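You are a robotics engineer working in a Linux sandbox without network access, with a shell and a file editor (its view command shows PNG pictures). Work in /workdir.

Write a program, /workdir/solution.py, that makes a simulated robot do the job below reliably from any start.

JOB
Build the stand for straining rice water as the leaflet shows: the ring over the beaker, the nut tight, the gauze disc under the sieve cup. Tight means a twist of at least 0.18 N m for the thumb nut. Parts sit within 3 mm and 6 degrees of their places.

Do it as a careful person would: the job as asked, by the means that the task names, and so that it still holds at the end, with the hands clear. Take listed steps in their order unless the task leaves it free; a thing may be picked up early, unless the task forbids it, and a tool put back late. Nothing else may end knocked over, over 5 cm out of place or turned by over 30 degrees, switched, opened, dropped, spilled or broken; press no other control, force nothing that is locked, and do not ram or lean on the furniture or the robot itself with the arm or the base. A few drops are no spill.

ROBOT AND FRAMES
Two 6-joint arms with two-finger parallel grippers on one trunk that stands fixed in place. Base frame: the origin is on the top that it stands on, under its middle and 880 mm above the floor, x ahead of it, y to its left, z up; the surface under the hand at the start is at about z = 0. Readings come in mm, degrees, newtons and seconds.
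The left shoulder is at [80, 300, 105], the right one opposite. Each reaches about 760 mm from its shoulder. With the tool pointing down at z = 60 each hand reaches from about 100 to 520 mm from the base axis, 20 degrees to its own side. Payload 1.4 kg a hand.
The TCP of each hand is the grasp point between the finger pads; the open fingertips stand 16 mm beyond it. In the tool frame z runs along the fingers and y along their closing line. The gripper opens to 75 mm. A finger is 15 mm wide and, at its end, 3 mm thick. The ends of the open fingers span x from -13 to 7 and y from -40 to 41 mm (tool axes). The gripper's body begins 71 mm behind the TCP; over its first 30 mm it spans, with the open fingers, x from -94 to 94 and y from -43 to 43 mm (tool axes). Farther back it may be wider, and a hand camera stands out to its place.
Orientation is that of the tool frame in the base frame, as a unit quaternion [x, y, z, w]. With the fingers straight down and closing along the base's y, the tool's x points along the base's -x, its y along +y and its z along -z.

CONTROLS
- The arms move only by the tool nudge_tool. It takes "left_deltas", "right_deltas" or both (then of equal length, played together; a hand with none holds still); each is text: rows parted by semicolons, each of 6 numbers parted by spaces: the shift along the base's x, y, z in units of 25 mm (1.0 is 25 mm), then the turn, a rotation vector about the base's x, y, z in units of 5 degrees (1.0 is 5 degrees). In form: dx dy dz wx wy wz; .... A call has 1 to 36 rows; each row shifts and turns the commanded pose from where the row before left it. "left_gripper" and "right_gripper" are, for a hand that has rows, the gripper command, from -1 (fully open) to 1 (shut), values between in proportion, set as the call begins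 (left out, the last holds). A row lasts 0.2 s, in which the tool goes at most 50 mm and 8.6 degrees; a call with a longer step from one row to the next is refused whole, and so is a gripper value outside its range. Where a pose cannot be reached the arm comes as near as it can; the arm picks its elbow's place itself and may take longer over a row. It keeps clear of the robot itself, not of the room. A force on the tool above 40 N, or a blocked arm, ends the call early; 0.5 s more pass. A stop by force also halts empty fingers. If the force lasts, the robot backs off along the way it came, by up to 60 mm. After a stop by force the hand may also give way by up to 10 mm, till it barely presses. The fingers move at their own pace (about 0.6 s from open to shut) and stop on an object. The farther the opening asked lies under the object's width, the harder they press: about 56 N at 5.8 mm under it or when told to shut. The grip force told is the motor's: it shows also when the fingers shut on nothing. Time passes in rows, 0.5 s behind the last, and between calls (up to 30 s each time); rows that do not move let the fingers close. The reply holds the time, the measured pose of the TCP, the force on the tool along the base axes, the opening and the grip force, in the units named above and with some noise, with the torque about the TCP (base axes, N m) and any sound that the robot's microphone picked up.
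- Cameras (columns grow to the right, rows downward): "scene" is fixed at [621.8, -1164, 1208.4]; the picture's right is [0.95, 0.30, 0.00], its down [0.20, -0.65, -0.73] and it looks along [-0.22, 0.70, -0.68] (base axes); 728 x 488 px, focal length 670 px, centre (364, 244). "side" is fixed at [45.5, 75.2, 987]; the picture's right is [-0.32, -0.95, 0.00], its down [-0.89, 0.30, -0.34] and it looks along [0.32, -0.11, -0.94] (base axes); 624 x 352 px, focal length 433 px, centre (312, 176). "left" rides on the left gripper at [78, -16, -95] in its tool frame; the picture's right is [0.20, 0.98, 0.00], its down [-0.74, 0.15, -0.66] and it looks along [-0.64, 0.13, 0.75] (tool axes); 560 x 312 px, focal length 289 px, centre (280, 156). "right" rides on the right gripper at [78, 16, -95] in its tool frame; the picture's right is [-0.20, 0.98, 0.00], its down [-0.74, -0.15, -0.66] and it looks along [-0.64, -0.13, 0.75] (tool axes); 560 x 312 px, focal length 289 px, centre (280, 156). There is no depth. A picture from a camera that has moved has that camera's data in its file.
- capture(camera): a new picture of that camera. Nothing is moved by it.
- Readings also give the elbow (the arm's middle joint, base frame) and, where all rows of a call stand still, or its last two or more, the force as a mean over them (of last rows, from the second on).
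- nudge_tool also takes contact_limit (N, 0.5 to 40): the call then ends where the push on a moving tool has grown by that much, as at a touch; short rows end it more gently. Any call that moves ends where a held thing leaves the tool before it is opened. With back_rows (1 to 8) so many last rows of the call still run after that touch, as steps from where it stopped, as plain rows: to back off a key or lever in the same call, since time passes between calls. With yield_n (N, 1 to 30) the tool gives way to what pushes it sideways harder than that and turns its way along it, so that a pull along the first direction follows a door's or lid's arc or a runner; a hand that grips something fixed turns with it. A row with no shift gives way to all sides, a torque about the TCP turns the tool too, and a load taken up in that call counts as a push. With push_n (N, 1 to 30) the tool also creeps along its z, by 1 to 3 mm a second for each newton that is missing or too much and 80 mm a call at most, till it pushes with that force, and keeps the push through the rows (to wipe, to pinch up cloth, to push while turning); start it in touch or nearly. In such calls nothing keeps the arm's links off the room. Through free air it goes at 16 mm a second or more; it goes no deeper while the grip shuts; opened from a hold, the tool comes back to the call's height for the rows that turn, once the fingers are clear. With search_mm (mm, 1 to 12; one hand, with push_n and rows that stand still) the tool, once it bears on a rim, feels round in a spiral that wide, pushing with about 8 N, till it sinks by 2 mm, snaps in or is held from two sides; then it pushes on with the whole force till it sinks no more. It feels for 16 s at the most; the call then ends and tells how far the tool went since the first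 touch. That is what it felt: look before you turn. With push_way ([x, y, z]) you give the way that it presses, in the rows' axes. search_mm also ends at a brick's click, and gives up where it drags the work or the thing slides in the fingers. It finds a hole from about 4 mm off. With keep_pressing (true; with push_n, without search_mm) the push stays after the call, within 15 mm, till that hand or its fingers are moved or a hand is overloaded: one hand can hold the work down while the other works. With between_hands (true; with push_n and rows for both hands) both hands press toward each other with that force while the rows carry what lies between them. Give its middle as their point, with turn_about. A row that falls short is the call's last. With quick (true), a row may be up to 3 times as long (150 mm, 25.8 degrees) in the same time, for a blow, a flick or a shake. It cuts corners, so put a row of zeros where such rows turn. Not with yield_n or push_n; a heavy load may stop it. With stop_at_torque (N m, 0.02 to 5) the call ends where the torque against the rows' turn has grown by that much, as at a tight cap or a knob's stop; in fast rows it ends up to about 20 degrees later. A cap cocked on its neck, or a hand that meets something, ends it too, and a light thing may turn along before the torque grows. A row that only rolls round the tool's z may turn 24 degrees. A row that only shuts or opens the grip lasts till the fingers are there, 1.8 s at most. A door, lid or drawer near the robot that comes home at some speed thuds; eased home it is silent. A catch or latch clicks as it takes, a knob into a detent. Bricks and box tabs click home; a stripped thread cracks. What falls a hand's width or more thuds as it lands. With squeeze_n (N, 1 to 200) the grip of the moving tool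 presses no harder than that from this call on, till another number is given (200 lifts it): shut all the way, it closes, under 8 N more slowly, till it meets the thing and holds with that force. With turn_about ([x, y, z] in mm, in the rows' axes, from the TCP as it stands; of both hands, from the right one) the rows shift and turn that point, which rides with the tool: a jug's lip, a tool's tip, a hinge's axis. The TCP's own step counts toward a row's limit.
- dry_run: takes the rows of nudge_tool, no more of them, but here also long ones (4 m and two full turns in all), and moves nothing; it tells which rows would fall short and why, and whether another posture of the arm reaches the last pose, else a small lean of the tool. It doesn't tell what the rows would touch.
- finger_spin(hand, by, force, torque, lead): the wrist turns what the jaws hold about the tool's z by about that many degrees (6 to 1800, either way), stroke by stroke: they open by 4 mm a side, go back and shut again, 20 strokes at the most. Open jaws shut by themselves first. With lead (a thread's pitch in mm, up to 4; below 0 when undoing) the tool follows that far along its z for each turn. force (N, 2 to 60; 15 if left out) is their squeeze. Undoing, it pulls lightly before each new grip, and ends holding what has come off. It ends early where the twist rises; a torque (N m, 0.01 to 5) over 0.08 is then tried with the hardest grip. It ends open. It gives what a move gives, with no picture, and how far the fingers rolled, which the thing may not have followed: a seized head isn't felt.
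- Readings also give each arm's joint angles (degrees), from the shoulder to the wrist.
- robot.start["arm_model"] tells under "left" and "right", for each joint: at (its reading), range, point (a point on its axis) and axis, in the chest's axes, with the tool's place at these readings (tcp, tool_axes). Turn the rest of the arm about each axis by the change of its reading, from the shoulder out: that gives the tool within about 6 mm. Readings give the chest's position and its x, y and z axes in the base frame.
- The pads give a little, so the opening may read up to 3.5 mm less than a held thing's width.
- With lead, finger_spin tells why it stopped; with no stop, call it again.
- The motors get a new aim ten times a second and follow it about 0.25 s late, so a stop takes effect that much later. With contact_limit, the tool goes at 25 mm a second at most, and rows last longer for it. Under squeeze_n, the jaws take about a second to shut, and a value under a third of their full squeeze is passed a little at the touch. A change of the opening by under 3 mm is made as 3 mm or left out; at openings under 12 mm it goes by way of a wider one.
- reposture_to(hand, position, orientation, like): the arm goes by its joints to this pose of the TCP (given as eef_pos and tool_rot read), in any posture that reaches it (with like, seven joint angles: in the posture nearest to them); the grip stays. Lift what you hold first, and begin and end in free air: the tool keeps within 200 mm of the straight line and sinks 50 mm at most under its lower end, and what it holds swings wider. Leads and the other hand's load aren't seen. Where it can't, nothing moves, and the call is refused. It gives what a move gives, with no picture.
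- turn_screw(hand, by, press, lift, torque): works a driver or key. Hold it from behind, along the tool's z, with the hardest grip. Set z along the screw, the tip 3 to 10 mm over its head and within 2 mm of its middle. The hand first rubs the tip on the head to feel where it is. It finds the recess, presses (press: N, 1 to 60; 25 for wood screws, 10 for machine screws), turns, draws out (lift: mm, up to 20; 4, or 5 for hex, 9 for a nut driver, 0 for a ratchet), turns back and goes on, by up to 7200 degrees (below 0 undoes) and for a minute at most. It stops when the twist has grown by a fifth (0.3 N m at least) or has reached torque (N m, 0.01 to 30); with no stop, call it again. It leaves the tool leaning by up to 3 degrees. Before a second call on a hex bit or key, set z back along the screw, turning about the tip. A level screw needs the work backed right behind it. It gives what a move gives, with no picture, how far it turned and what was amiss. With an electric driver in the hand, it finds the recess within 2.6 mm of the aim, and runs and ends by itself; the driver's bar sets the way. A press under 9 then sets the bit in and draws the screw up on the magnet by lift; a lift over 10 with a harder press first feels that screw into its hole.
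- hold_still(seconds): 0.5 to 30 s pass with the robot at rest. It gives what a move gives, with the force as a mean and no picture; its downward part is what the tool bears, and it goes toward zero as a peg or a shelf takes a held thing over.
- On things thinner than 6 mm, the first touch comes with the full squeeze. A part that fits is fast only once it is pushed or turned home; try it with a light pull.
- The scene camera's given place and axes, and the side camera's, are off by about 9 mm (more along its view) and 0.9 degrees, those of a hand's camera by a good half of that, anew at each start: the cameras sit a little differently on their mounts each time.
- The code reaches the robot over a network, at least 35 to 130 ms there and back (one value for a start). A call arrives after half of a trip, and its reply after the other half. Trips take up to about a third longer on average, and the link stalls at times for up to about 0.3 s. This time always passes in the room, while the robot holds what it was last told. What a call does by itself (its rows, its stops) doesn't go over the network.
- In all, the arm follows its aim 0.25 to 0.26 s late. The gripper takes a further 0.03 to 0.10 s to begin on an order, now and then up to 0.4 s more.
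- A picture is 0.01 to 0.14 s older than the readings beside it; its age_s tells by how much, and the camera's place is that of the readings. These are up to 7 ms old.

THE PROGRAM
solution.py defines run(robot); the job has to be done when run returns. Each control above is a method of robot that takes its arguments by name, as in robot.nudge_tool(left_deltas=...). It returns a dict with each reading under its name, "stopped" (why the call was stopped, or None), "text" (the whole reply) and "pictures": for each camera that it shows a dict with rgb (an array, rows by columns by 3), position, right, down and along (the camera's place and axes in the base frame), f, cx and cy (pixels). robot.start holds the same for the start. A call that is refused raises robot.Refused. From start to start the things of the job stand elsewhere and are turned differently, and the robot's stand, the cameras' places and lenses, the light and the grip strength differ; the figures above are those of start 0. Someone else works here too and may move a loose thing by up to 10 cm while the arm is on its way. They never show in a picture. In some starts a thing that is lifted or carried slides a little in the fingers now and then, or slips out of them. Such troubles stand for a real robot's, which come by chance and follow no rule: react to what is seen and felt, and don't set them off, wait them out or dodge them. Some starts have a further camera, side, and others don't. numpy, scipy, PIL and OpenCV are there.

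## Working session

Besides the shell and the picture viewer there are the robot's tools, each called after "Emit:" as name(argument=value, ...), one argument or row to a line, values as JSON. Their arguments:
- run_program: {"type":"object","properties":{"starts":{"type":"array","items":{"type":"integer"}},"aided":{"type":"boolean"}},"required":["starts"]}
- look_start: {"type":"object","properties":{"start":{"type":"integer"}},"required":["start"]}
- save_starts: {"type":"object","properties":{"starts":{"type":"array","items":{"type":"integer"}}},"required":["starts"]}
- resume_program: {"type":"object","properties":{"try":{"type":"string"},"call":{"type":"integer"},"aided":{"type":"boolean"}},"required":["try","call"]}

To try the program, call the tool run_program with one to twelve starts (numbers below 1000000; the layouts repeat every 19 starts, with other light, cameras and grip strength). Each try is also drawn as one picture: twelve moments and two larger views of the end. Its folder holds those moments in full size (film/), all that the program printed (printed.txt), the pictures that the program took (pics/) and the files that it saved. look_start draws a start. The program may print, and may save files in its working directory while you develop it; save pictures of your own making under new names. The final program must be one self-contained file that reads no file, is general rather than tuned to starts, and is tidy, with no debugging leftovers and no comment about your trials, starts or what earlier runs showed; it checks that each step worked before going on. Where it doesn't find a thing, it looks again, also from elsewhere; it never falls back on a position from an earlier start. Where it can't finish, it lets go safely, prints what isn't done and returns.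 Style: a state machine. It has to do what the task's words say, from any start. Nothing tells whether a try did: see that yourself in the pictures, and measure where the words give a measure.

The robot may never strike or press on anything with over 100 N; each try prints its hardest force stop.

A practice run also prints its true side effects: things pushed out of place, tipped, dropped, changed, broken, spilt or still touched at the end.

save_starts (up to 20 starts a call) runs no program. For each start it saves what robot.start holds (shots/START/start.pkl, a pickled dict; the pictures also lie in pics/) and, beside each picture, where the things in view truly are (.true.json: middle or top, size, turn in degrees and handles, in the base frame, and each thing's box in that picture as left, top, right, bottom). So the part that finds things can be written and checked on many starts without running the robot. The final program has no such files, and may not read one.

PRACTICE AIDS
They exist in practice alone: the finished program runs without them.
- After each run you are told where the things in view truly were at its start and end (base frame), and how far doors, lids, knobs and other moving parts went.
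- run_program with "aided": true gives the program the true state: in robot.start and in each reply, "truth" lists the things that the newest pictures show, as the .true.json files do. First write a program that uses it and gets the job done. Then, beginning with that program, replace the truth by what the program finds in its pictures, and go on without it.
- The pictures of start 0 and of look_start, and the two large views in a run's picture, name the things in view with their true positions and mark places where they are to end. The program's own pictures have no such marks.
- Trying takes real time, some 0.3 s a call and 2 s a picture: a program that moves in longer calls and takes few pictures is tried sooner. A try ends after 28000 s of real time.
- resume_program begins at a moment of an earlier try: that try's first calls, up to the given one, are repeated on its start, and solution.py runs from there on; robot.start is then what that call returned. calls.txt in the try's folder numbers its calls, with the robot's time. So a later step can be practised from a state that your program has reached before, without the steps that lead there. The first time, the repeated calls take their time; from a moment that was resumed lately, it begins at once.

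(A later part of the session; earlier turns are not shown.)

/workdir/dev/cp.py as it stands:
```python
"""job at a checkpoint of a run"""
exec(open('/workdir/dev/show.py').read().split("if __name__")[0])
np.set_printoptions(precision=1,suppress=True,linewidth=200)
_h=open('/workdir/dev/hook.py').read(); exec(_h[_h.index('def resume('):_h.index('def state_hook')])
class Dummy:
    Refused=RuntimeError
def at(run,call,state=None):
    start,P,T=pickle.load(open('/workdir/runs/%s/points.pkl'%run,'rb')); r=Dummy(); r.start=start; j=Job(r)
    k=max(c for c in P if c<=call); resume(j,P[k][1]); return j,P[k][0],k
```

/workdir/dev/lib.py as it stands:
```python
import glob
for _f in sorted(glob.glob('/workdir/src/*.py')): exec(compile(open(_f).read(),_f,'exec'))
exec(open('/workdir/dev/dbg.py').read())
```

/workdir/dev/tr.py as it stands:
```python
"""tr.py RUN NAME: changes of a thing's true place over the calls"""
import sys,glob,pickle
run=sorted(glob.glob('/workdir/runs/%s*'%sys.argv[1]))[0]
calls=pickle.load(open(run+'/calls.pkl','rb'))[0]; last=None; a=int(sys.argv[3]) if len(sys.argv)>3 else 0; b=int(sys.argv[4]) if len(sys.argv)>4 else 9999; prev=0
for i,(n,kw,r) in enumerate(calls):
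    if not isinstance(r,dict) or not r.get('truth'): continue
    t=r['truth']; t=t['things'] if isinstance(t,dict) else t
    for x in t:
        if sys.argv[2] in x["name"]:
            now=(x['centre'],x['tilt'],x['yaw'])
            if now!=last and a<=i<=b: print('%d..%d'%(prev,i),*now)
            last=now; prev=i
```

Emit:
run_program(
  starts=[41,42,46,47],
  aided=true,
)

```text
start 41: the program ran to its end; ended at 1985 s after 868 calls; force stops 0; side effects: none; picture: runs/029_start41/film.png
truly, at the start (base frame, mm): square post middle [503.0, 35.0, 91.0], turned -90.0 degrees; measuring beaker middle [262.0, 125.0, 55.0], turned 94.0 degrees; ring arm middle [285.0, -5.0, 30.0], turned -90.0 degrees; filter cone middle [490.0, 150.0, 60.0], turned -90.0 degrees; gauze disc middle [373.0, 131.0, 21.0], turned -153.0 degrees; sieve cup middle [415.0, -157.0, 29.0], turned 0.0 degrees; sieve lid middle [222.0, -155.0, 24.0], turned 170.0 degrees; thumb nut middle [378.0, 204.0, 20.0], turned 176.0 degrees; saucepan middle [353.0, -321.0, 42.0], turned -175.0 degrees; kitchen scale middle [290.0, 315.0, 9.0], turned -88.0 degrees; kitchen scale tare button middle [206.0, 257.0, 19.0], slid to -0.0 (shut 0.0, open 2.0); plastic jar middle [455.0, 488.0, 309.0], turned -90.0 degrees; steel bowl middle [325.0, -565.0, 26.0], turned -90.0 degrees; stand foot middle [405.0, -5.0, 40.0], turned -90.0 degrees; strainer parts board middle [385.0, -5.0, 35.0], turned -90.0 degrees; jar lid middle [455.0, 488.0, 372.0], turned -90.0 degrees
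truly, at the end (base frame, mm): square post middle [406.0, 40.0, 105.0], turned -90.0 degrees; measuring beaker middle [405.0, -34.0, 69.0], turned 98.0 degrees; ring arm middle [406.0, -10.0, 162.0], turned -90.0 degrees; filter cone middle [406.0, -35.0, 152.0], turned 17.0 degrees; gauze disc middle [287.0, 113.0, 21.0], turned -154.0 degrees; sieve cup middle [415.0, -157.0, 29.0], turned 0.0 degrees; sieve lid middle [220.0, -155.0, 24.0], turned 171.0 degrees; thumb nut middle [406.0, 39.0, 181.0], turned 164.0 degrees; kitchen scale tare button middle [206.0, 257.0, 19.0], slid to -0.0 (shut 0.0, open 2.0); kitchen scale middle [290.0, 315.0, 9.0], turned -88.0 degrees; saucepan middle [353.0, -321.0, 42.0], turned -175.0 degrees; steel bowl middle [325.0, -565.0, 26.0], turned -90.0 degrees; plastic jar middle [455.0, 488.0, 309.0], turned -90.0 degrees; jar lid middle [455.0, 488.0, 372.0], turned -90.0 degrees; top drawer unit drawer middle [152.0, -525.0, -125.0], slid to 0.0 (shut 0.0, open 475.0); stand foot middle [405.0, -5.0, 40.0], turned -90.0 degrees
truly, parts that move: kitchen scale tare button slides from 0 (shut) to 2 (open) mm: -0 at the start, -0 to -0 on the way, -0 at the end; top drawer unit drawer slides from 0 (shut) to 475 (open) mm: 0 at the start, 0 to 0 on the way, 0 at the end
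dropping cone [ 70.   9. 192.]
cone: injected
cone: lost from sight
disc: lost from sight
disc: no way to grip and place it
disc: no way to grip and place it
disc: no way to grip and place it
disc: no way to grip and place it
disc: no way to grip and place it
disc: no way to grip and place it
disc: no way to grip and place it
Not done: disc, cup, lid
calls 869 pictures 171 cpu 405

start 42: the program ran to its end; ended at 1572 s after 705 calls; force stops 0; side effects: none; picture: runs/029_start42/film.png
truly, at the start (base frame, mm): square post middle [503.0, 35.0, 91.0], turned -90.0 degrees; measuring beaker middle [155.0, 100.0, 27.0], turned 101.0 degrees; ring arm middle [285.0, -5.0, 30.0], turned -90.0 degrees; filter cone middle [490.0, 150.0, 60.0], turned -90.0 degrees; gauze disc middle [382.0, 150.0, 21.0], turned -90.0 degrees; sieve cup middle [415.0, -157.0, 29.0], turned 0.0 degrees; sieve lid middle [269.0, -151.0, 28.0], turned -54.0 degrees; thumb nut middle [533.0, -104.0, 20.0], turned -168.0 degrees; saucepan middle [353.0, -321.0, 42.0], turned -175.0 degrees; kitchen scale middle [290.0, 315.0, 9.0], turned -88.0 degrees; kitchen scale tare button middle [206.0, 257.0, 19.0], slid to -0.0 (shut 0.0, open 2.0); steel bowl middle [325.0, -565.0, 26.0], turned -90.0 degrees; stand foot middle [405.0, -5.0, 40.0], turned -90.0 degrees; strainer parts board middle [385.0, -5.0, 35.0], turned -90.0 degrees; funnel middle [615.0, -550.0, 41.0], turned -50.0 degrees; steel tumbler middle [485.0, -635.0, 48.0], turned -90.0 degrees
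truly, at the end (base frame, mm): square post middle [405.0, 40.0, 105.0], turned -90.0 degrees; measuring beaker middle [406.0, -32.0, 69.0], turned -28.0 degrees; ring arm middle [404.0, -10.0, 163.0], turned -90.0 degrees; filter cone middle [466.0, 46.0, 77.0], turned -97.0 degrees; gauze disc middle [382.0, 150.0, 21.0], turned -90.0 degrees; sieve cup middle [415.0, -157.0, 29.0], turned 0.0 degrees; sieve lid middle [269.0, -151.0, 28.0], turned -54.0 degrees; thumb nut middle [405.0, 40.0, 181.0], turned 175.0 degrees; saucepan middle [353.0, -321.0, 42.0], turned -175.0 degrees; strainer parts board middle [385.0, -5.0, 35.0], turned -90.0 degrees; steel bowl middle [325.0, -565.0, 26.0], turned -90.0 degrees; stand foot middle [405.0, -5.0, 40.0], turned -90.0 degrees; strainer middle [303.0, -722.0, 20.0], turned -170.0 degrees; kitchen scale tare button middle [206.0, 257.0, 19.0], slid to -0.0 (shut 0.0, open 2.0); steel tumbler middle [485.0, -635.0, 48.0], turned -90.0 degrees
truly, parts that move: kitchen scale tare button slides from 0 (shut) to 2 (open) mm: -0 at the start, -0 to -0 on the way, -0 at the end
dropping cone [100.  49. 161.]
cone: injected
cone: not found
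cone: not found
Not done: cone, disc, cup, lid
calls 706 pictures 132 cpu 263

start 46: the program ran to its end; ended at 1479 s after 694 calls; force stops 0; side effects: none; picture: runs/029_start46/film.png
truly, at the start (base frame, mm): square post middle [503.0, 35.0, 91.0], turned -90.0 degrees; measuring beaker middle [279.0, 115.0, 55.0], turned -96.0 degrees; ring arm middle [285.0, -5.0, 30.0], turned -90.0 degrees; filter cone middle [490.0, 150.0, 60.0], turned -90.0 degrees; gauze disc middle [382.0, 150.0, 21.0], turned -90.0 degrees; sieve cup middle [415.0, -157.0, 29.0], turned 0.0 degrees; sieve lid middle [224.0, -153.0, 25.0], turned 39.0 degrees; thumb nut middle [532.0, -87.0, 20.0], turned 70.0 degrees; saucepan middle [353.0, -321.0, 42.0], turned -175.0 degrees; kitchen scale middle [290.0, 315.0, 9.0], turned -88.0 degrees; kitchen scale tare button middle [206.0, 257.0, 19.0], slid to -0.0 (shut 0.0, open 2.0); plastic jar middle [455.0, 488.0, 309.0], turned -90.0 degrees; steel bowl middle [325.0, -565.0, 26.0], turned -90.0 degrees; stand foot middle [405.0, -5.0, 40.0], turned -90.0 degrees; strainer parts board middle [385.0, -5.0, 35.0], turned -90.0 degrees; funnel middle [615.0, -550.0, 41.0], turned -50.0 degrees
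truly, at the end (base frame, mm): square post middle [405.0, 40.0, 105.0], turned -90.0 degrees; measuring beaker middle [405.0, -33.0, 69.0], turned -99.0 degrees; ring arm middle [405.0, -10.0, 162.0], turned -90.0 degrees; filter cone middle [319.0, -101.0, 64.0], turned -5.0 degrees; gauze disc middle [382.0, 150.0, 21.0], turned -90.0 degrees; sieve cup middle [415.0, -157.0, 29.0], turned 0.0 degrees; sieve lid middle [222.0, -153.0, 24.0], turned 39.0 degrees; thumb nut middle [405.0, 40.0, 181.0], turned 60.0 degrees; kitchen scale tare button middle [206.0, 257.0, 19.0], slid to -0.0 (shut 0.0, open 2.0); kitchen scale middle [290.0, 315.0, 9.0], turned -88.0 degrees; plastic jar middle [455.0, 488.0, 309.0], turned -90.0 degrees; strainer parts board middle [385.0, -5.0, 35.0], turned -90.0 degrees; stand foot middle [405.0, -5.0, 40.0], turned -90.0 degrees
truly, parts that move: kitchen scale tare button slides from 0 (shut) to 2 (open) mm: -0 at the start, -0 to -0 on the way, -0 at the end
dropping cone [ 44. -12. 185.]
cone: injected
cone: not found
cone: not found
Not done: cone, disc, cup, lid
calls 695 pictures 128 cpu 237

start 47: the program ran to its end; ended at 1439 s after 551 calls; force stops 0; side effects: none; picture: runs/029_start47/film.png
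truly, at the start (base frame, mm): square post middle [453.0, 35.0, 91.0], turned -90.0 degrees; measuring beaker middle [194.0, 144.0, 55.0], turned -18.0 degrees; ring arm middle [235.0, -5.0, 30.0], turned -90.0 degrees; filter cone middle [440.0, 150.0, 60.0], turned -90.0 degrees; gauze disc middle [332.0, 150.0, 21.0], turned -90.0 degrees; sieve cup middle [365.0, -157.0, 29.0], turned 0.0 degrees; sieve lid middle [179.0, -134.0, 26.0], turned -93.0 degrees; thumb nut middle [460.0, -78.0, 20.0], turned 14.0 degrees; saucepan middle [303.0, -321.0, 42.0], turned -175.0 degrees; kitchen scale middle [240.0, 315.0, 9.0], turned -88.0 degrees; kitchen scale tare button middle [156.0, 257.0, 19.0], slid to -0.0 (shut 0.0, open 2.0); plastic jar middle [405.0, 488.0, 309.0], turned -90.0 degrees; stand foot middle [355.0, -5.0, 40.0], turned -90.0 degrees; funnel middle [565.0, -550.0, 41.0], turned -50.0 degrees; steel bowl middle [275.0, -565.0, 26.0], turned -90.0 degrees; strainer parts board middle [335.0, -5.0, 35.0], turned -90.0 degrees
truly, at the end (base frame, mm): square post middle [356.0, 40.0, 105.0], turned -90.0 degrees; measuring beaker middle [355.0, -34.0, 69.0], turned -18.0 degrees; ring arm middle [355.0, -10.0, 162.0], turned -90.0 degrees; filter cone middle [427.0, 90.0, 47.0], turned -49.0 degrees; gauze disc middle [332.0, 150.0, 21.0], turned -90.0 degrees; sieve cup middle [365.0, -157.0, 29.0], turned 0.0 degrees; sieve lid middle [176.0, -134.0, 25.0], turned -94.0 degrees; thumb nut middle [356.0, 39.0, 181.0], turned 10.0 degrees; kitchen scale middle [240.0, 315.0, 9.0], turned -88.0 degrees; kitchen scale tare button middle [156.0, 257.0, 19.0], slid to -0.0 (shut 0.0, open 2.0); saucepan middle [303.0, -321.0, 42.0], turned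 -175.0 degrees; steel bowl middle [275.0, -565.0, 26.0], turned -90.0 degrees; plastic jar middle [405.0, 488.0, 309.0], turned -90.0 degrees; stand foot middle [355.0, -5.0, 40.0], turned -90.0 degrees; top drawer unit drawer middle [102.0, -525.0, -125.0], slid to 0.0 (shut 0.0, open 475.0); steel tumbler middle [435.0, -635.0, 48.0], turned -90.0 degrees
truly, parts that move: kitchen scale tare button slides from 0 (shut) to 2 (open) mm: -0 at the start, -0 to -0 on the way, -0 at the end; top drawer unit drawer slides from 0 (shut) to 475 (open) mm: 0 at the start, 0 to 0 on the way, 0 at the end
dropping cone [114. 115. 120.]
cone: injected
cone: no way to grip and place it
cone: no way to grip and place it
cone: no way to grip and place it
cone: no way to grip and place it
cone: no way to grip and place it
cone: no way to grip and place it
cone: no way to grip and place it
Not done: cone, disc, cup, lid
calls 552 pictures 107 cpu 398
```

```bash
cd /workdir; ./S 029; for s in 41 42 46 47; do echo "--- $s"; grep -n "DROP" runs/029_start$s/log.txt | cut -c1-150; done
```

```text
# 029_start41 dropping cone [ 70.   9. 192.] | cone: injected | cone: lost from sight | disc: lost from sight | disc: no way to grip and place it | disc: no way to grip and place it | disc: no way to grip and place it | disc: no way to grip and place it | disc: no way to grip and place it | disc: no way to grip and place it | disc: no way to grip and place it | Not done: disc, cup, lid | calls 869 pictures 171 cpu 405
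   53 post[0.4 0.1 0.1 0.1]; 97 beaker[0.9 0.4 0.1 0]; 148 ring[0.2 0.2 1.3 0.5]; 403 nut[0.7 1.1 0.5 0]; 424 RECOVER; 429 SEEK; 482 SET_DOWN; 514 SET_DOWN; 540 RECOVER; 548 SEEK; 620 cone[0.9 0.2 0.5 0]; 635 RECOVER; 645 SEEK; 687 RECOVER; 687 SEEK; 723 RECOVER; 723 SEEK; 751 RECOVER; 751 SEEK; 785 RECOVER; 785 SEEK; 803 RECOVER; 803 SEEK; 846 RECOVER; 846 SEEK; 868 RECOVER
# 029_start42 dropping cone [100.  49. 161.] | cone: injected | cone: not found | cone: not found | Not done: cone, disc, cup, lid | calls 706 pictures 132 cpu 263
   4 SEEK; 62 post[0.2 0.1 0.3 0.5]; 85 SET_DOWN; 157 beaker[0.7 0.5 0.1 0]; 216 ring[0.2 0.1 1.4 1]; 241 SET_DOWN; 494 nut[0.2 0.6 0.2 0]; 514 SOUND heard: thud; 515 RECOVER; 520 SEEK; 611 RECOVER; 611 SEEK; 701 ABANDON
# 029_start46 dropping cone [ 44. -12. 185.] | cone: injected | cone: not found | cone: not found | Not done: cone, disc, cup, lid | calls 695 pictures 128 cpu 237
   61 post[0.2 0 0.2 0]; 105 beaker[0.7 0.3 0.2 0]; 193 ring[0.2 0.3 1.4 0.4]; 217 SET_DOWN; 481 nut[0.2 0.8 0.5 0]; 501 SOUND heard: thud; 502 RECOVER; 507 SEEK; 600 RECOVER; 600 SEEK; 690 ABANDON
# 029_start47 dropping cone [114. 115. 120.] | cone: injected | cone: no way to grip and place it | cone: no way to grip and place it | cone: no way to grip and place it | cone: no way to grip and place it | cone: no way to grip and place it | cone: no way to grip and place it | cone: no way to grip and place it | Not done: cone, disc, cup, lid | calls 552 pictures 107 cpu 398
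   4 SEEK; 57 post[0.4 0.1 0.2 0.1]; 103 beaker[0.9 0.2 0.2 0]; 152 ring[0.5 0.2 1.2 0.1]; 377 nut[0.1 0.6 0.2 0]; 398 RECOVER; 403 SEEK; 418 RECOVER; 418 SEEK; 437 RECOVER; 437 SEEK; 456 RECOVER; 456 SEEK; 475 RECOVER; 475 SEEK; 494 RECOVER; 494 SEEK; 511 RECOVER; 511 SEEK; 530 RECOVER; 530 SEEK
--- 41
345:422 DROP cone 0.71 [ 70.    9.3 191.8  -2.2  -4.9 -10.7]
--- 42
417:513 DROP cone 0.49 [100.1  48.6 160.8  -3.3  -6.   -7.3]
--- 46
390:500 DROP cone 0.79 [ 44.4 -11.6 185.4  -0.4  -2.3 -13.4]
--- 47
345:396 DROP cone 0.33 [114.4 115.4 119.6  -0.5  -1.9   2. ]
```

```bash
cd /workdir; ./L 029_start41 620 690 200 | grep -v "route\|line\|trim" | head -50; python3 dev/tr.py 029_start42 'filter cone' | tail -3; python3 dev/tr.py 029_start46 'filter cone' | tail -3; python3 dev/tr.py 029_start47 'filter cone' | tail -3; ls runs/029_start42 runs/029_start42/film
```

```text
620 look rl cone True at [20.8 -29.3 106.2 0.5 0 29.2] TRUE [21 -30 152] t1 y17.0 err [-0.1 0.2 0.2] t1 | fix=0.44 fix=0.50 cone=0.56(1.7)
620 DONE cone [0.9 0.2 0.5 0] TRUE [21 -30 152] t1 y17.0 err [-0.1 0.2 0.2] t1
620 == advance ['cone'] t=1197.2
624 == choose ['cone'] t=1209.3
624 plan right pitch 30 bearing 46 > 45 
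624 == approach ['disc'] t=1209.3
627 look r disc None at [-12.2 136.3 12.2 0 -0.1 1] TRUE [-12 136 21] t0 y-153.0 err [-0.2 0.3 0.2] t0 | fix=0.63
630 look r disc True at [-12.1 136.3 12.2 0.1 -0.1 1] TRUE [-12 136 21] t0 y-153.0 err [-0.2 0.3 0.2] t0 | fix=0.61 disc=0.57(1.9)
630 search disc True [-12 136.5 12.1 0.3 -0.2 1.1] TRUE [-12 136 21] t0 y-153.0 err [0 0.4 0.1] t0 | disc=0.57(1.9) disc=0.57(1.9) disc=0.57(1.9) disc=0.12(0.4) disc=0.13(0.4)
630 == grasp ['disc'] t=1225.6
632 jaws r (30,) 31.0
635 search disc False [-12.2 136.3 12.2 0.1 -0.1 1] TRUE [-98 118 21] t0 y-154.0 err [85.8 18.3 0.2] t0 | disc=0.00(0.0) disc=0.01(0.0) disc=0.18(0.6) disc=0.14(0.5) disc=0.18(0.6) disc=0.12(0.4)
635 look r disc False at [-12.2 136.3 12.2 0.1 -0.1 1] TRUE [-98 118 21] t0 y-154.0 err [85.8 18.3 0.2] t0 | 
635 == recover ['disc'] t=1232.4
637 jaws r (30,) 31.0
640 jaws r (75,) 74.9
640 == choose ['disc'] t=1239.1
640 plan right pitch 30 bearing 16 > 30 
640 == approach ['disc'] t=1239.1
643 search disc True [175.4 -111.5 10.4 0.2 17.4 0] TRUE [-98 118 21] t0 y-154.0 err [276.1 -229.6 -2] t17 | disc=0.12(0.4) disc=0.29(1.0) disc=0.51(1.7) disc=0.10(0.3) disc=0.43(1.4) disc=0.60(2.0)
643 look r disc True at [175.4 -111.5 10.4 0.2 17.4 0] TRUE [-98 118 21] t0 y-154.0 err [276.1 -229.6 -2] t17 | 
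643 search disc True [175.4 -111.4 10.3 0.2 17.4 0] TRUE [-98 118 21] t0 y-154.0 err [276.1 -229.5 -2.1] t17 | disc=0.28(0.9) disc=0.50(1.7) disc=0.57(1.9) disc=0.43(1.4) disc=0.48(1.6) disc=0.59(2.0)
643 == choose ['disc'] t=1243.0
643 plan right pitch 40 bearing 0 > 30 
643 == approach ['disc'] t=1243.0
645 search disc False [175.8 -112.2 10 0.6 17.5 2.1] TRUE [-98 118 21] t0 y-154.0 err [276.5 -230.3 -2.4] t17 | disc=0.09(0.3) disc=0.13(0.4) disc=0.06(0.2) disc=0.10(0.3) disc=0.10(0.3) disc=0.19(0.6
645 look r disc False at [175.8 -112.2 10 0.6 17.5 2.1] TRUE [-98 118 21] t0 y-154.0 err [276.5 -230.3 -2.4] t17 | 
645 == choose ['disc'] t=1256.9
645 == seek ['disc'] t=1256.9
648 look r None None | fix=0.44
653 look r None None | fix=0.46
653 search disc True [163.7 -170.2 10.5 0.1 51 -0.2] TRUE [-98 118 21] t0 y-154.0 err [268.7 -288.2 -4.8] t51 | disc=0.34(1.1) disc=0.35(1.2) disc=0.34(1.1) disc=0.35(1.2) disc=0.35(1.2) disc=0.35(1.2
656 look r None None | fix=0.38 fix=0.38 cup=0.61
661 look r None None | fix=0.58
661 search disc False | disc=0.25(0.8) disc=0.26(0.9) disc=0.23(0.8) disc=0.25(0.8) disc=0.13(0.4) disc=0.18(0.6)
665 look r None None | fix=0.52 cup=0.59 cup=0.59
670 look r None None | fix=0.42
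670 search disc False | disc=0.21(0.7) disc=0.20(0.7) disc=0.17(0.6) disc=0.21(0.7) disc=0.30(1.0) disc=0.23(0.8)
673 look r None None | fix=0.52
677 look l None None | fix=0.51
677 search disc True [137 -7.8 31.4 -0.1 42.3 0.3] TRUE [-98 118 21] t0 y-154.0 err [241 -125.8 17.1] t42 | disc=0.42(1.4) disc=0.43(1.4) disc=0.18(0.6) disc=0.43(1.4) disc=0.42(1.4) disc=0.42(1.4)
682 look l None None | fix=0.45
687 look l None None | fix=0.46
687 search disc True [143.2 -9.4 44.7 -2.6 55.5 4.9] TRUE [-98 118 21] t0 y-154.0 err [248.6 -126.7 28.8] t56 | disc=0.36(1.2) disc=0.23(0.8) disc=0.09(0.3) disc=0.10(0.3) disc=0.23(0.8) disc=0.36(1.2
687 == choose ['disc'] t=1387.0
687 == recover ['disc'] t=1387.0
687 == seek ['disc'] t=1387.0
512..513 [480.0, 47.0, 207.0] 7 -97.0
513..514 [466.0, 46.0, 77.0] 16 -96.0
535..536 [466.0, 46.0, 77.0] 16 -97.0
499..500 [426.0, -16.0, 229.0] 2 -104.0
500..501 [318.0, -100.0, 64.0] 170 -5.0
501..502 [319.0, -101.0, 64.0] 170 -5.0
395..396 [447.0, 110.0, 166.0] 2 -88.0
396..397 [426.0, 91.0, 48.0] 48 -48.0
397..398 [427.0, 90.0, 47.0] 48 -49.0
runs/029_start42:
calls.pkl
calls.txt
film
film.png
log.txt
pics
points.pkl
printed.txt
solution.py

runs/029_start42/film:
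00_0s.png
01_61s.png
02_116s.png
03_172s.png
04_241s.png
05_375s.png
06_528s.png
07_810s.png
08_951s.png
09_1123s.png
10_1391s.png
11_1572s.png
```

```bash
cd /workdir; python3 dev/show.py 029_start41 635 643 653 677 | tail -3
```

```text
(no output)
```

View /workdir/v/a.png

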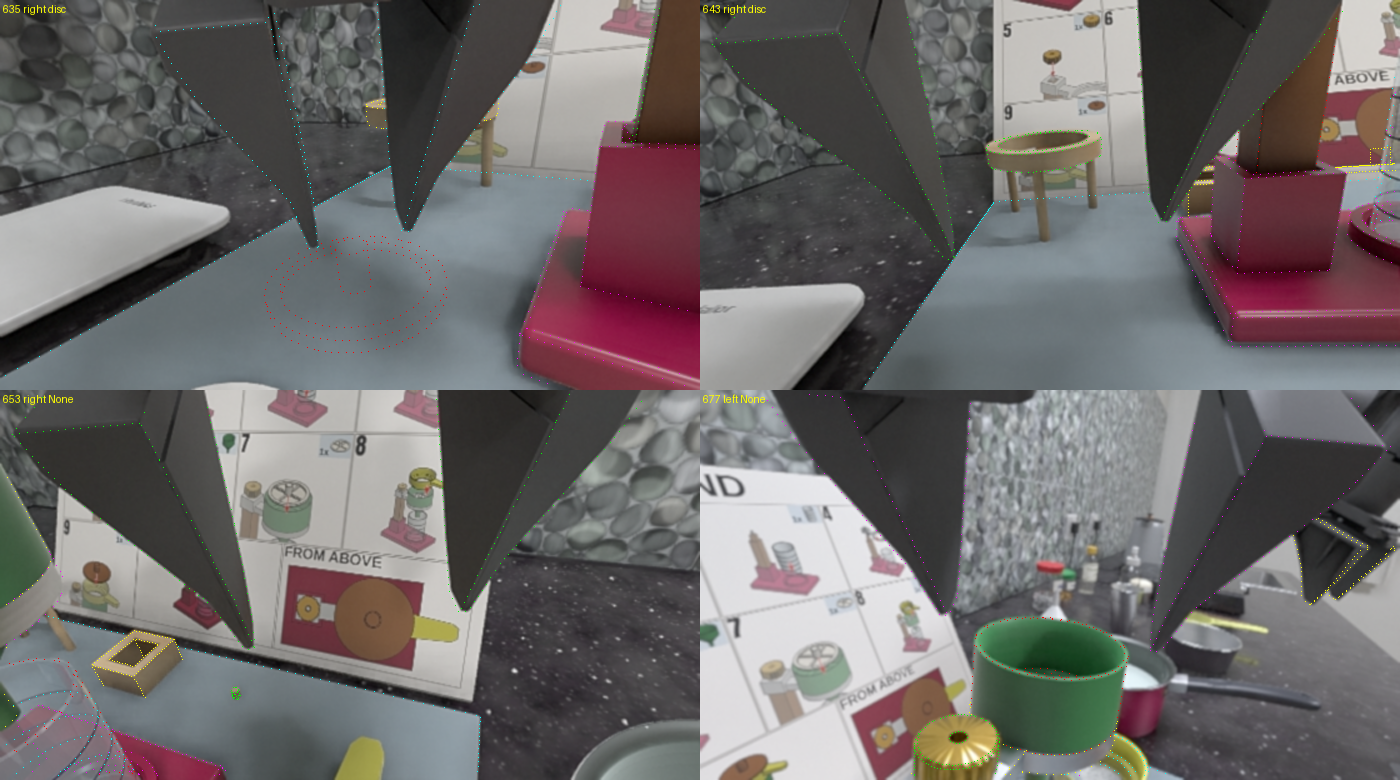

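```bash
cd /workdir; cat dev/why.py; cat dev/lostsave.py; python3 dev/show.py 029_start42 536 029_start46 510 2>&1 | tail -1; cat dev/show.py | sed -n '/__main__/,$p'; ./L 029_start42 513 540 150 | grep "look\|search"; ./L 029_start46 500 520 150 | grep "look\|search";  ./L 029_start47 396 420 150 | grep "look\|search"
```

```text
"""why.py [PART]: can the found lost parts be taken, and if not, what is in the way"""
exec(open('/workdir/dev/cp.py').read())
import time
for f in sorted(glob.glob('/workdir/dev/found/*.pkl')):
    run,call,name,values=pickle.load(open(f,'rb'))
    if sys.argv[1:] and name not in sys.argv and run not in sys.argv: continue
    j,st,k=at(run,call); j.belief.holders.clear(); j.belief.values.update({n:values[n] for n in PARTS if n in values}); P=j.planner; j.belief.values[name]=PARTS[name].rolled(j.belief.values[name])
    for h in HANDS: j.arms[h].reading=P.resting(h); j.arms[h].width=75
    t0=time.time(); T=j.belief.pose(name); head='%s %s %s axis %s:'%(run,name,place(T,PARTS[name].mesh.centre).round(),T[:3,2].round(2))+str(T[2,:2].round(2))
    try:
        p=P.plan(name,j.seat(name)); G=T@p.hold
        print(head,p.hand,p.grip.point,'lean %.0f'%tilt(G@pose(R=np.diag([-1,1,-1.]))),'direct' if p.stop is None else 'stop %s t%.0f'%(origin(p.stop).round(),tilt(p.stop)),'%.0fs'%(time.time()-t0)); continue
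    except Setback: print(head,'NO WAY; can take:',np.isfinite(P.taking(name)[1]).sum(),'stops',len(P.stops(name)))
    names=['own','unk']+['sur%d'%i for i in range(len(SURROUNDINGS))]+['trunk','top']+[n+str(i) for n,t in THINGS.items() if n in j.belief and n!=name for i in range(len(t.bulk))]+['other']; out=[]
    for h in HANDS:
      for g,hold in holds(name):
        G=T@hold
        if G[2,2]>-.25: continue
        q,m=P.solve(h,np.array([G,backed(G,35),raised(G,PARTS[name].draw)]))
        if m.min()<3: continue
        room=P.clearance(h,[g.width,g.opening],False,[name],[P.resting(OTHER[h])],True)(q).min(0)
        out.append((room.min(),h,g.point,g.roll,G[:3,2].round(2),m.min().round(),[(names[i],int(room[i])) for i in np.argsort(room)[:3]]))
    for o in sorted(out,key=lambda o:-o[0])[:4]: print('   ',*o[1:])
"""saves the found poses of lost parts"""
exec(open("/workdir/dev/lost.py").read().rsplit("if __name__",1)[0])
for run in sys.argv[1:]:
    for run,call,name,j,kept,near,c,t in cases(run):
        j.eyes.search(kept,name,near,[j.seat(name)],leaning=True); s=score(j,name,c,t); print(run,call,name,s)
        if s.startswith('ok'): pickle.dump((run,call,name,j.belief.values),open('/workdir/dev/found/%s_%d.pkl'%(run,call),'wb'))
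if __name__=='__main__':
    A=sys.argv[1:]; R=Rec(A[0]); zoom=next((a[5:] for a in A if a.startswith('zoom=')),None); ims,labs=[],[]
    for c in [a for a in A[1:] if a.rstrip('lr').isdigit()]:
        n=R.at(int(c.rstrip('lr'))); j=R.job(n,'redo' in A)
        for h in n['hands']:
            if c[-1] in 'lr' and c[-1]!=h[0]: continue
            ims.append(overlay(j,h,zoom,dots='plain' not in A)); labs.append('%s %s %s'%(c,h,n['focus']))
    mont(ims,'/workdir/v/a.png',min(len(ims),4 if zoom else 2),1,labs)
523 look l None None | fix=0.39 fix=0.40
528 look l None None | fix=0.38 fix=0.38
528 search cone False | cone=0.18(0.5) cone=0.15(0.4) cone=0.14(0.4) cone=0.14(0.4) cone=0.14(0.4) cone=0.13(0.4)
532 look l None None | fix=0.41
537 look l None None | fix=0.36 fix=0.36
537 search cone False | cone=0.17(0.5) cone=0.16(0.5) cone=0.14(0.4) cone=0.19(0.6) cone=0.14(0.4) cone=0.16(0.5)
512 look r None None | fix=0.50
517 look l None None | fix=0.51
517 search cone False | cone=0.19(0.4) cone=0.17(0.5) cone=0.24(0.7) cone=0.16(0.5) cone=0.12(0.4) cone=0.14(0.4)
406 look l None None | fix=0.39 fix=0.39
410 look l None None | fix=0.40
410 search cone True [112.8 123.2 17.4 53.6 26.2 -118.7] TRUE [92 95 47] t48 y-49.0 err [-0.4 0.9 0.8] t49 | cone=0.04(0.1) cone=0.07(0.2) cone=0.16(0
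413 look l None None | fix=0.45
418 look r None None | fix=0.52
418 search cone True [112.6 123.2 17.2 53.4 26.2 -118.6] TRUE [92 95 47] t48 y-49.0 err [-0.5 1 0.7] t48 | cone=0.04(0.1) cone=0.09(0.3) cone=0.15(0.5
```

```bash
cd /workdir; cat src/40_view.py; sed -n 1,110p src/10_geometry.py
```

```text
# ---------------------------------------------------------------------------------------------------- pictures

# hue, its spread, and the saturations between which a pixel comes to count as that colour
HUES = {'crimson': (345, 12, .3, .45), 'green': (132, 20, .25, .4), 'yellow': (57, 9, .28, .42),
        'brown': (23, 8, .28, .42), 'gold': (41, 9, .38, .52), 'wood': (32, 9, .18, .3), 'slate': (208, 20, .08, .15)}
FAR = 9999


class View:
    """One picture, with its camera's pose in the board's frame."""

    def __init__(self, picture, balance=(1, 1, 1)):
        self.raw = cv2.GaussianBlur(picture['rgb'].astype(np.float32), (0, 0), .6)
        self.size = np.array(self.raw.shape[1::-1])
        self.focal, self.centre = picture['f'], np.array([picture['cx'], picture['cy']]) - .5
        frame = np.array([picture['right'], picture['down'], picture['along']]).T
        self.pose = pose(picture['position'], Rotation.from_matrix(frame).as_matrix())
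        self.sensitivity, self.screens = 0, []      # screens hid things when the picture was taken
        self.balance(balance)

    def balance(self, gains):
        self.image, self.tints = self.raw * np.float32(gains), {}
        self.hsv = cv2.cvtColor(self.image / 255, cv2.COLOR_RGB2HSV)

    def tint(self, colour):
        """How well each pixel fits a colour, from 0 to 1."""
        if colour not in self.tints:
            hue, saturation, value = cv2.split(self.hsv)
            if colour in HUES:
                middle, spread, low, high = HUES[colour]
                fit = ramp(abs(wrap(hue - middle)), 2.2 * spread, spread) * ramp(saturation, low, high)
                fit *= ramp(value, .18, .28) if colour == 'slate' else ramp(value, .05, .1)
            elif colour == 'pale':
                fit = ramp(saturation, .2, .12) * (1 - self.tint('slate')) * ramp(value, .22, .36)
            elif colour == 'clear':
                fit = np.full_like(value, .6)
            elif colour == 'dark':
                fit = ramp(saturation, .35, .2) * ramp(value, .55, .35)
            else:
                blue = self.image[..., 2] - self.image[..., 0]
                dent = cv2.morphologyEx(self.image[..., 0], cv2.MORPH_BLACKHAT, np.ones((5, 5), np.uint8))
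                fit = ramp(dent / (self.image[..., 0] + dent + 15), .025, .11) * ramp(blue / (value * 255 + 10), .1, .25)
            self.tints[colour] = fit.astype(np.float32)
        return self.tints[colour]

    def local(self, points):
        return (points - origin(self.pose)) @ axes(self.pose)

    def pixels(self, points):
        local = self.local(points)
        return local[..., :2] / np.maximum(local[..., 2:], 1e-3) * self.focal + self.centre

    def holds(self, pixels, margin=3):
        return ((pixels > margin) & (pixels < self.size - 1 - margin)).all(-1)

    def sample(self, image, pixels):
        maps = np.clip(pixels, -9, 9999).astype(np.float32)
        return cv2.remap(image, maps[..., 0], maps[..., 1], cv2.INTER_LINEAR, borderMode=cv2.BORDER_REPLICATE)

    def may_show(self, mesh, T):
        local = self.local(place(T, mesh.centre))
        slope = self.size / 2 / self.focal
        return ((abs(local[:2]) - slope * local[2]) / np.hypot(1, slope) < mesh.radius).all()

    def depths(self, bodies, pixels):
        """Depth of the nearest of the bodies (mesh, pose) at each pixel."""
        rays = np.c_[(pixels - self.centre) / self.focal, np.ones(len(pixels))]
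        nearest = np.full(len(rays), np.inf)
        for mesh, T in bodies + self.screens:
            if not self.may_show(mesh, T):
                continue
            M = inverse(self.pose) @ T
            quads, normals = place(M, mesh.corners)[mesh.quads], mesh.normals @ axes(M).T
            offsets = (normals * place(M, mesh.middles)).sum(1)
            front = (offsets < 0) & (quads[..., 2].max(1) > 5)
            if not front.any():
                continue
            quads, normals, offsets = quads[front], normals[front], offsets[front]
            flat = quads[..., :2] / np.maximum(quads[..., 2:], 1e-3)
            low, high = flat.min(1), flat.max(1)
            near = np.flatnonzero(((rays[:, :2] >= low.min(0)) & (rays[:, :2] <= high.max(0))).all(1))
            u, v = rays[near, :1], rays[near, 1:2]
            i, j = np.nonzero((u >= low[:, 0]) & (u <= high[:, 0]) & (v >= low[:, 1]) & (v <= high[:, 1]))
            i = near[i]
            inside = ((np.cross(quads, np.roll(quads, -1, 1))[j] * rays[i, None]).sum(2) <= 1e-9).all(1)
            i, j = i[inside], j[inside]
            np.minimum.at(nearest, i, offsets[j] / np.minimum((normals[j] * rays[i]).sum(1), -1e-9))
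        return nearest

    def depth_map(self, bodies):
        """Coarse picture of the bodies' depths."""
        depths = self.depths(bodies, grid(range(2, self.size[1], 4), range(2, self.size[0], 4))[:, ::-1])
        return np.float32(np.minimum(depths, FAR)).reshape(self.size[1] // 4, -1).repeat(4, 0).repeat(4, 1)

    def trace(self, starts, ends, outer, bodies, spacing):
        """Evenly spaced visible points on edges: their places, pixels, picture normals and silhouette flags."""
        reach = norm((starts + ends) / 2 - origin(self.pose))
        lengths = np.minimum(norm(self.pixels(starts) - self.pixels(ends)),
                             1.5 * self.focal * norm(starts - ends) / reach)
        total = np.r_[0, np.cumsum(lengths)]
        marks = np.arange(spacing / 2, total[-1], spacing)
        edge = np.searchsorted(total, marks) - 1
        along = (ends - starts)[edge]
        points = starts[edge] + along * ((marks - total[edge]) / lengths[edge])[:, None]
        pixels, depth = self.pixels(points), self.local(points)[:, 2]
        normals = unit(self.pixels(points + 1e-3 * along) - pixels)[:, ::-1] * [1, -1]
        keep = np.flatnonzero((depth > 20) & self.holds(pixels))
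        probes = pixels[keep] + .15 * normals[keep] * outer[edge[keep], None]
        keep = keep[self.depths(bodies, probes) > depth[keep] - 1]
        return points[keep], pixels[keep], normals[keep], outer[edge[keep]]

    def profiles(self, image, pixels, normals, offsets):
        tangents = normals[:, ::-1] * [-1, 1]
        lines = pixels[:, None] + offsets[:, None] * normals[:, None]
        return sum(self.sample(image, lines + shift * tangents[:, None]) for shift in (-1.2, 0, 1.2)) / 3

    def matches(self, pixels, normals, outer, colour, reach):
        """Offsets along the normals at which the picture shows a fitting edge or line, and their weights."""
        offsets = np.arange(-reach - 3, reach + 3.1, .5)
        if colour == 'line':
            red = self.profiles(self.image[..., 0], pixels, normals, offsets)
            strength = np.minimum(red[:, :-8], red[:, 8:]) - red[:, 4:-4]
            strength = 200 * np.maximum(strength, 0) / (red[:, 4:-4] + 40)
            weight = self.profiles(self.tint('line'), pixels, normals, offsets)[:, 4:-4] * .8 + .2
        else:
            rgb = self.profiles(self.image, pixels, normals, offsets)
            strength = norm(rgb[:, 5:-3] - rgb[:, 3:-5])
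            tint = self.profiles(self.tint(colour), pixels, normals, offsets)
            inside, outside = tint[:, :-8], tint[:, 8:]
            weight = np.where(outer[:, None], (.25 + .75 * inside) * (1 - .4 * outside),
                              .1 + .6 * np.maximum(inside, outside))
        left, middle, right = strength[:, :-2], strength[:, 1:-1], strength[:, 2:]
        shift = .25 * (left - right) / np.minimum(left - 2 * middle + right, -1e-6)
        score = ((middle > left) & (middle >= right)) * weight[:, 1:-1] * middle ** 2 / (middle ** 2 + 64)
        best = np.argsort(-score, 1)[:, :int(min(8, 2 + reach / 4))]
        return np.take_along_axis(offsets[5:-5] + np.clip(shift, -1, 1), best, 1), np.take_along_axis(score, best, 1)

    def slopes(self, points, normals):
        """How far the points move along their picture normals for a twist of their body."""
        local = self.local(points)
        push = np.c_[normals, -(normals * local[:, :2]).sum(1) / local[:, 2]] * (self.focal / local[:, 2:])
        push = push @ axes(self.pose).T
        return np.c_[push, np.cross(points, push)]


def robust_fit(slopes, offsets, weights, mean, starts, scales, gain=.15):
    """Linear fit to ambiguous matches under a unit normal prior, from many starts: solution and information."""
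    size = len(mean)
    x = mean + np.random.default_rng(0).normal(size=(starts, size))
    x[0] = 0
    products = (slopes[:, :, None] * slopes[:, None]).reshape(len(slopes), -1)
    for scale in scales:
        misses = offsets - (x @ slopes.T)[..., None]
        fits = weights * np.exp(-.5 * (misses / scale) ** 2)
        total = fits.sum(2)
        trust = total / (total + .2) * gain / scale ** 2
        pull = (trust * (fits * misses).sum(2) / (total + 1e-9)) @ slopes + mean - x
        information = (trust @ products).reshape(-1, size, size) + np.eye(size)
        x = x + np.linalg.solve(information, pull[..., None])[..., 0]
    misses = offsets - (x @ slopes.T)[..., None]
    fits = (weights * np.exp(-.5 * (misses / max(scales[-1], 1)) ** 2)).max(2)
    best = np.argmax(2 * gain * fits.sum(1) - .5 * ((x - mean) ** 2).sum(1))
    return x[best], information[best]
"""Builds the stand for straining rice water.

Lengths are in mm, angles in degrees. All planning is done in the frame of the parts board. A Kalman filter
fits outline models to the hand cameras' pictures and so tracks the parts and the errors of the arms. A state
machine takes the parts in the leaflet's order, and checks each step before it goes on.
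"""
import contextlib
import copy
import functools
import itertools
from dataclasses import dataclass, replace

import cv2
import numpy as np
from scipy.spatial.transform import Rotation

RAD = np.pi / 180
HANDS = ('left', 'right')
OTHER = {'left': 'right', 'right': 'left'}
SIDE = {'left': 1, 'right': -1}
X, Y, Z = np.eye(3)


class Setback(Exception):
    """A step did not work; the state machine decides how to go on."""


class NoWay(Setback):
    """An arm has not got to its goal, for want of a free way."""


class Resistance(Setback):
    """A turn ended early because the twist against it rose."""


# ---------------------------------------------------------------------------------------------------- geometry

def norm(v):
    return np.linalg.norm(v, axis=-1)


def unit(v):
    return v / np.maximum(norm(v), 1e-12)[..., None]


def ramp(value, zero, one):
    return np.clip((value - zero) / (one - zero), 0, 1)


def skew(v):
    return np.cross(np.eye(3), np.asarray(v)[..., None, :])


def turn(w):
    """Rotation matrices of rotation vectors."""
    w = np.asarray(w, float)
    angle, K = norm(w)[..., None, None] * RAD, skew(unit(w))
    return np.eye(3) + np.sin(angle) * K + (1 - np.cos(angle)) * (K @ K)


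def rotvec(R):
    """Rotation vectors of rotation matrices."""
    v = np.stack([R[..., 2, 1] - R[..., 1, 2], R[..., 0, 2] - R[..., 2, 0], R[..., 1, 0] - R[..., 0, 1]], -1)
    cosine = R[..., 0, 0] + R[..., 1, 1] + R[..., 2, 2] - 1
    return unit(v) * np.arctan2(norm(v), cosine)[..., None] / RAD


def pose(p=(0, 0, 0), R=np.eye(3)):
    p, R = np.asarray(p, float), np.asarray(R, float)
    T = np.zeros(np.broadcast_shapes(p.shape[:-1], R.shape[:-2]) + (4, 4))
    T[..., :3, :3], T[..., :3, 3], T[..., 3, 3] = R, p, 1
    return T


def yawed(angle, p=(0, 0, 0)):
    return pose(p, turn(np.multiply.outer(angle, Z)))


def raised(T, height):
    return pose(Z * height) @ T


def origin(T):
    return T[..., :3, 3]


def axes(T):
    return T[..., :3, :3]


def inverse(T):
    R = np.swapaxes(axes(T), -1, -2)
    return pose(-(R @ origin(T)[..., None])[..., 0], R)


def place(T, points):
    """Carries one point or a list of points by each of the poses T."""
    points = np.asarray(points, float)
    if points.ndim == 1:
        return axes(T) @ points + origin(T)
    return points @ np.swapaxes(axes(T), -1, -2) + origin(T)[..., None, :]


def moved(T, step):
    """Shifts T and turns it about its own origin, both along the outer axes."""
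    return pose(origin(T) + step[..., :3], turn(step[..., 3:]) @ axes(T))


def gap(A, B):
    """The step that moves A to B."""
```

```bash
cd /workdir; export OMP_NUM_THREADS=1 OPENBLAS_NUM_THREADS=1; python3 dev/show.py 029_start42 528 537; cp v/a.png v/b1.png; python3 dev/show.py 029_start46 512 517; cp v/a.png v/b2.png; python3 dev/show.py 029_start47 410 418;  cp v/a.png v/b3.png; python3 -c "
import cv2,numpy as np
a=np.vstack([cv2.imread('v/b%d.png'%i) for i in (1,2,3)]); cv2.imwrite('v/a.png',cv2.resize(a,None,fx=.8,fy=.8,interpolation=cv2.INTER_AREA))"; python3 dev/lostsave.py 029_start47; python3 dev/why.py cone
```

```text
029_start47 396 cone ok  e1 t49
029_start47 cone [92. 96. 48.] axis [-0.5 -0.6  0.7]:[-0.8  0. ] NO WAY; can take: 0 stops 112
    left (0, 37.7, 84) 0 [ 0.1 -0.2 -1. ] 7.0 [('ring1', -12), ('ring2', -7), ('ring0', -7)]
    right (0, -37.7, 84) 0 [-0.2  0.9 -0.3] 20.0 [('ring2', -12), ('sur4', -11), ('ring1', -6)]
    right (0, -37.7, 84) 0 [ 0.9 -0.2 -0.4] 7.0 [('disc0', -12), ('foot1', -11), ('board0', -11)]
    left (0, 37.7, 84) 0 [ 0.1 -0.1 -1. ] 6.0 [('ring2', -12), ('ring1', -11), ('ring0', -9)]
```

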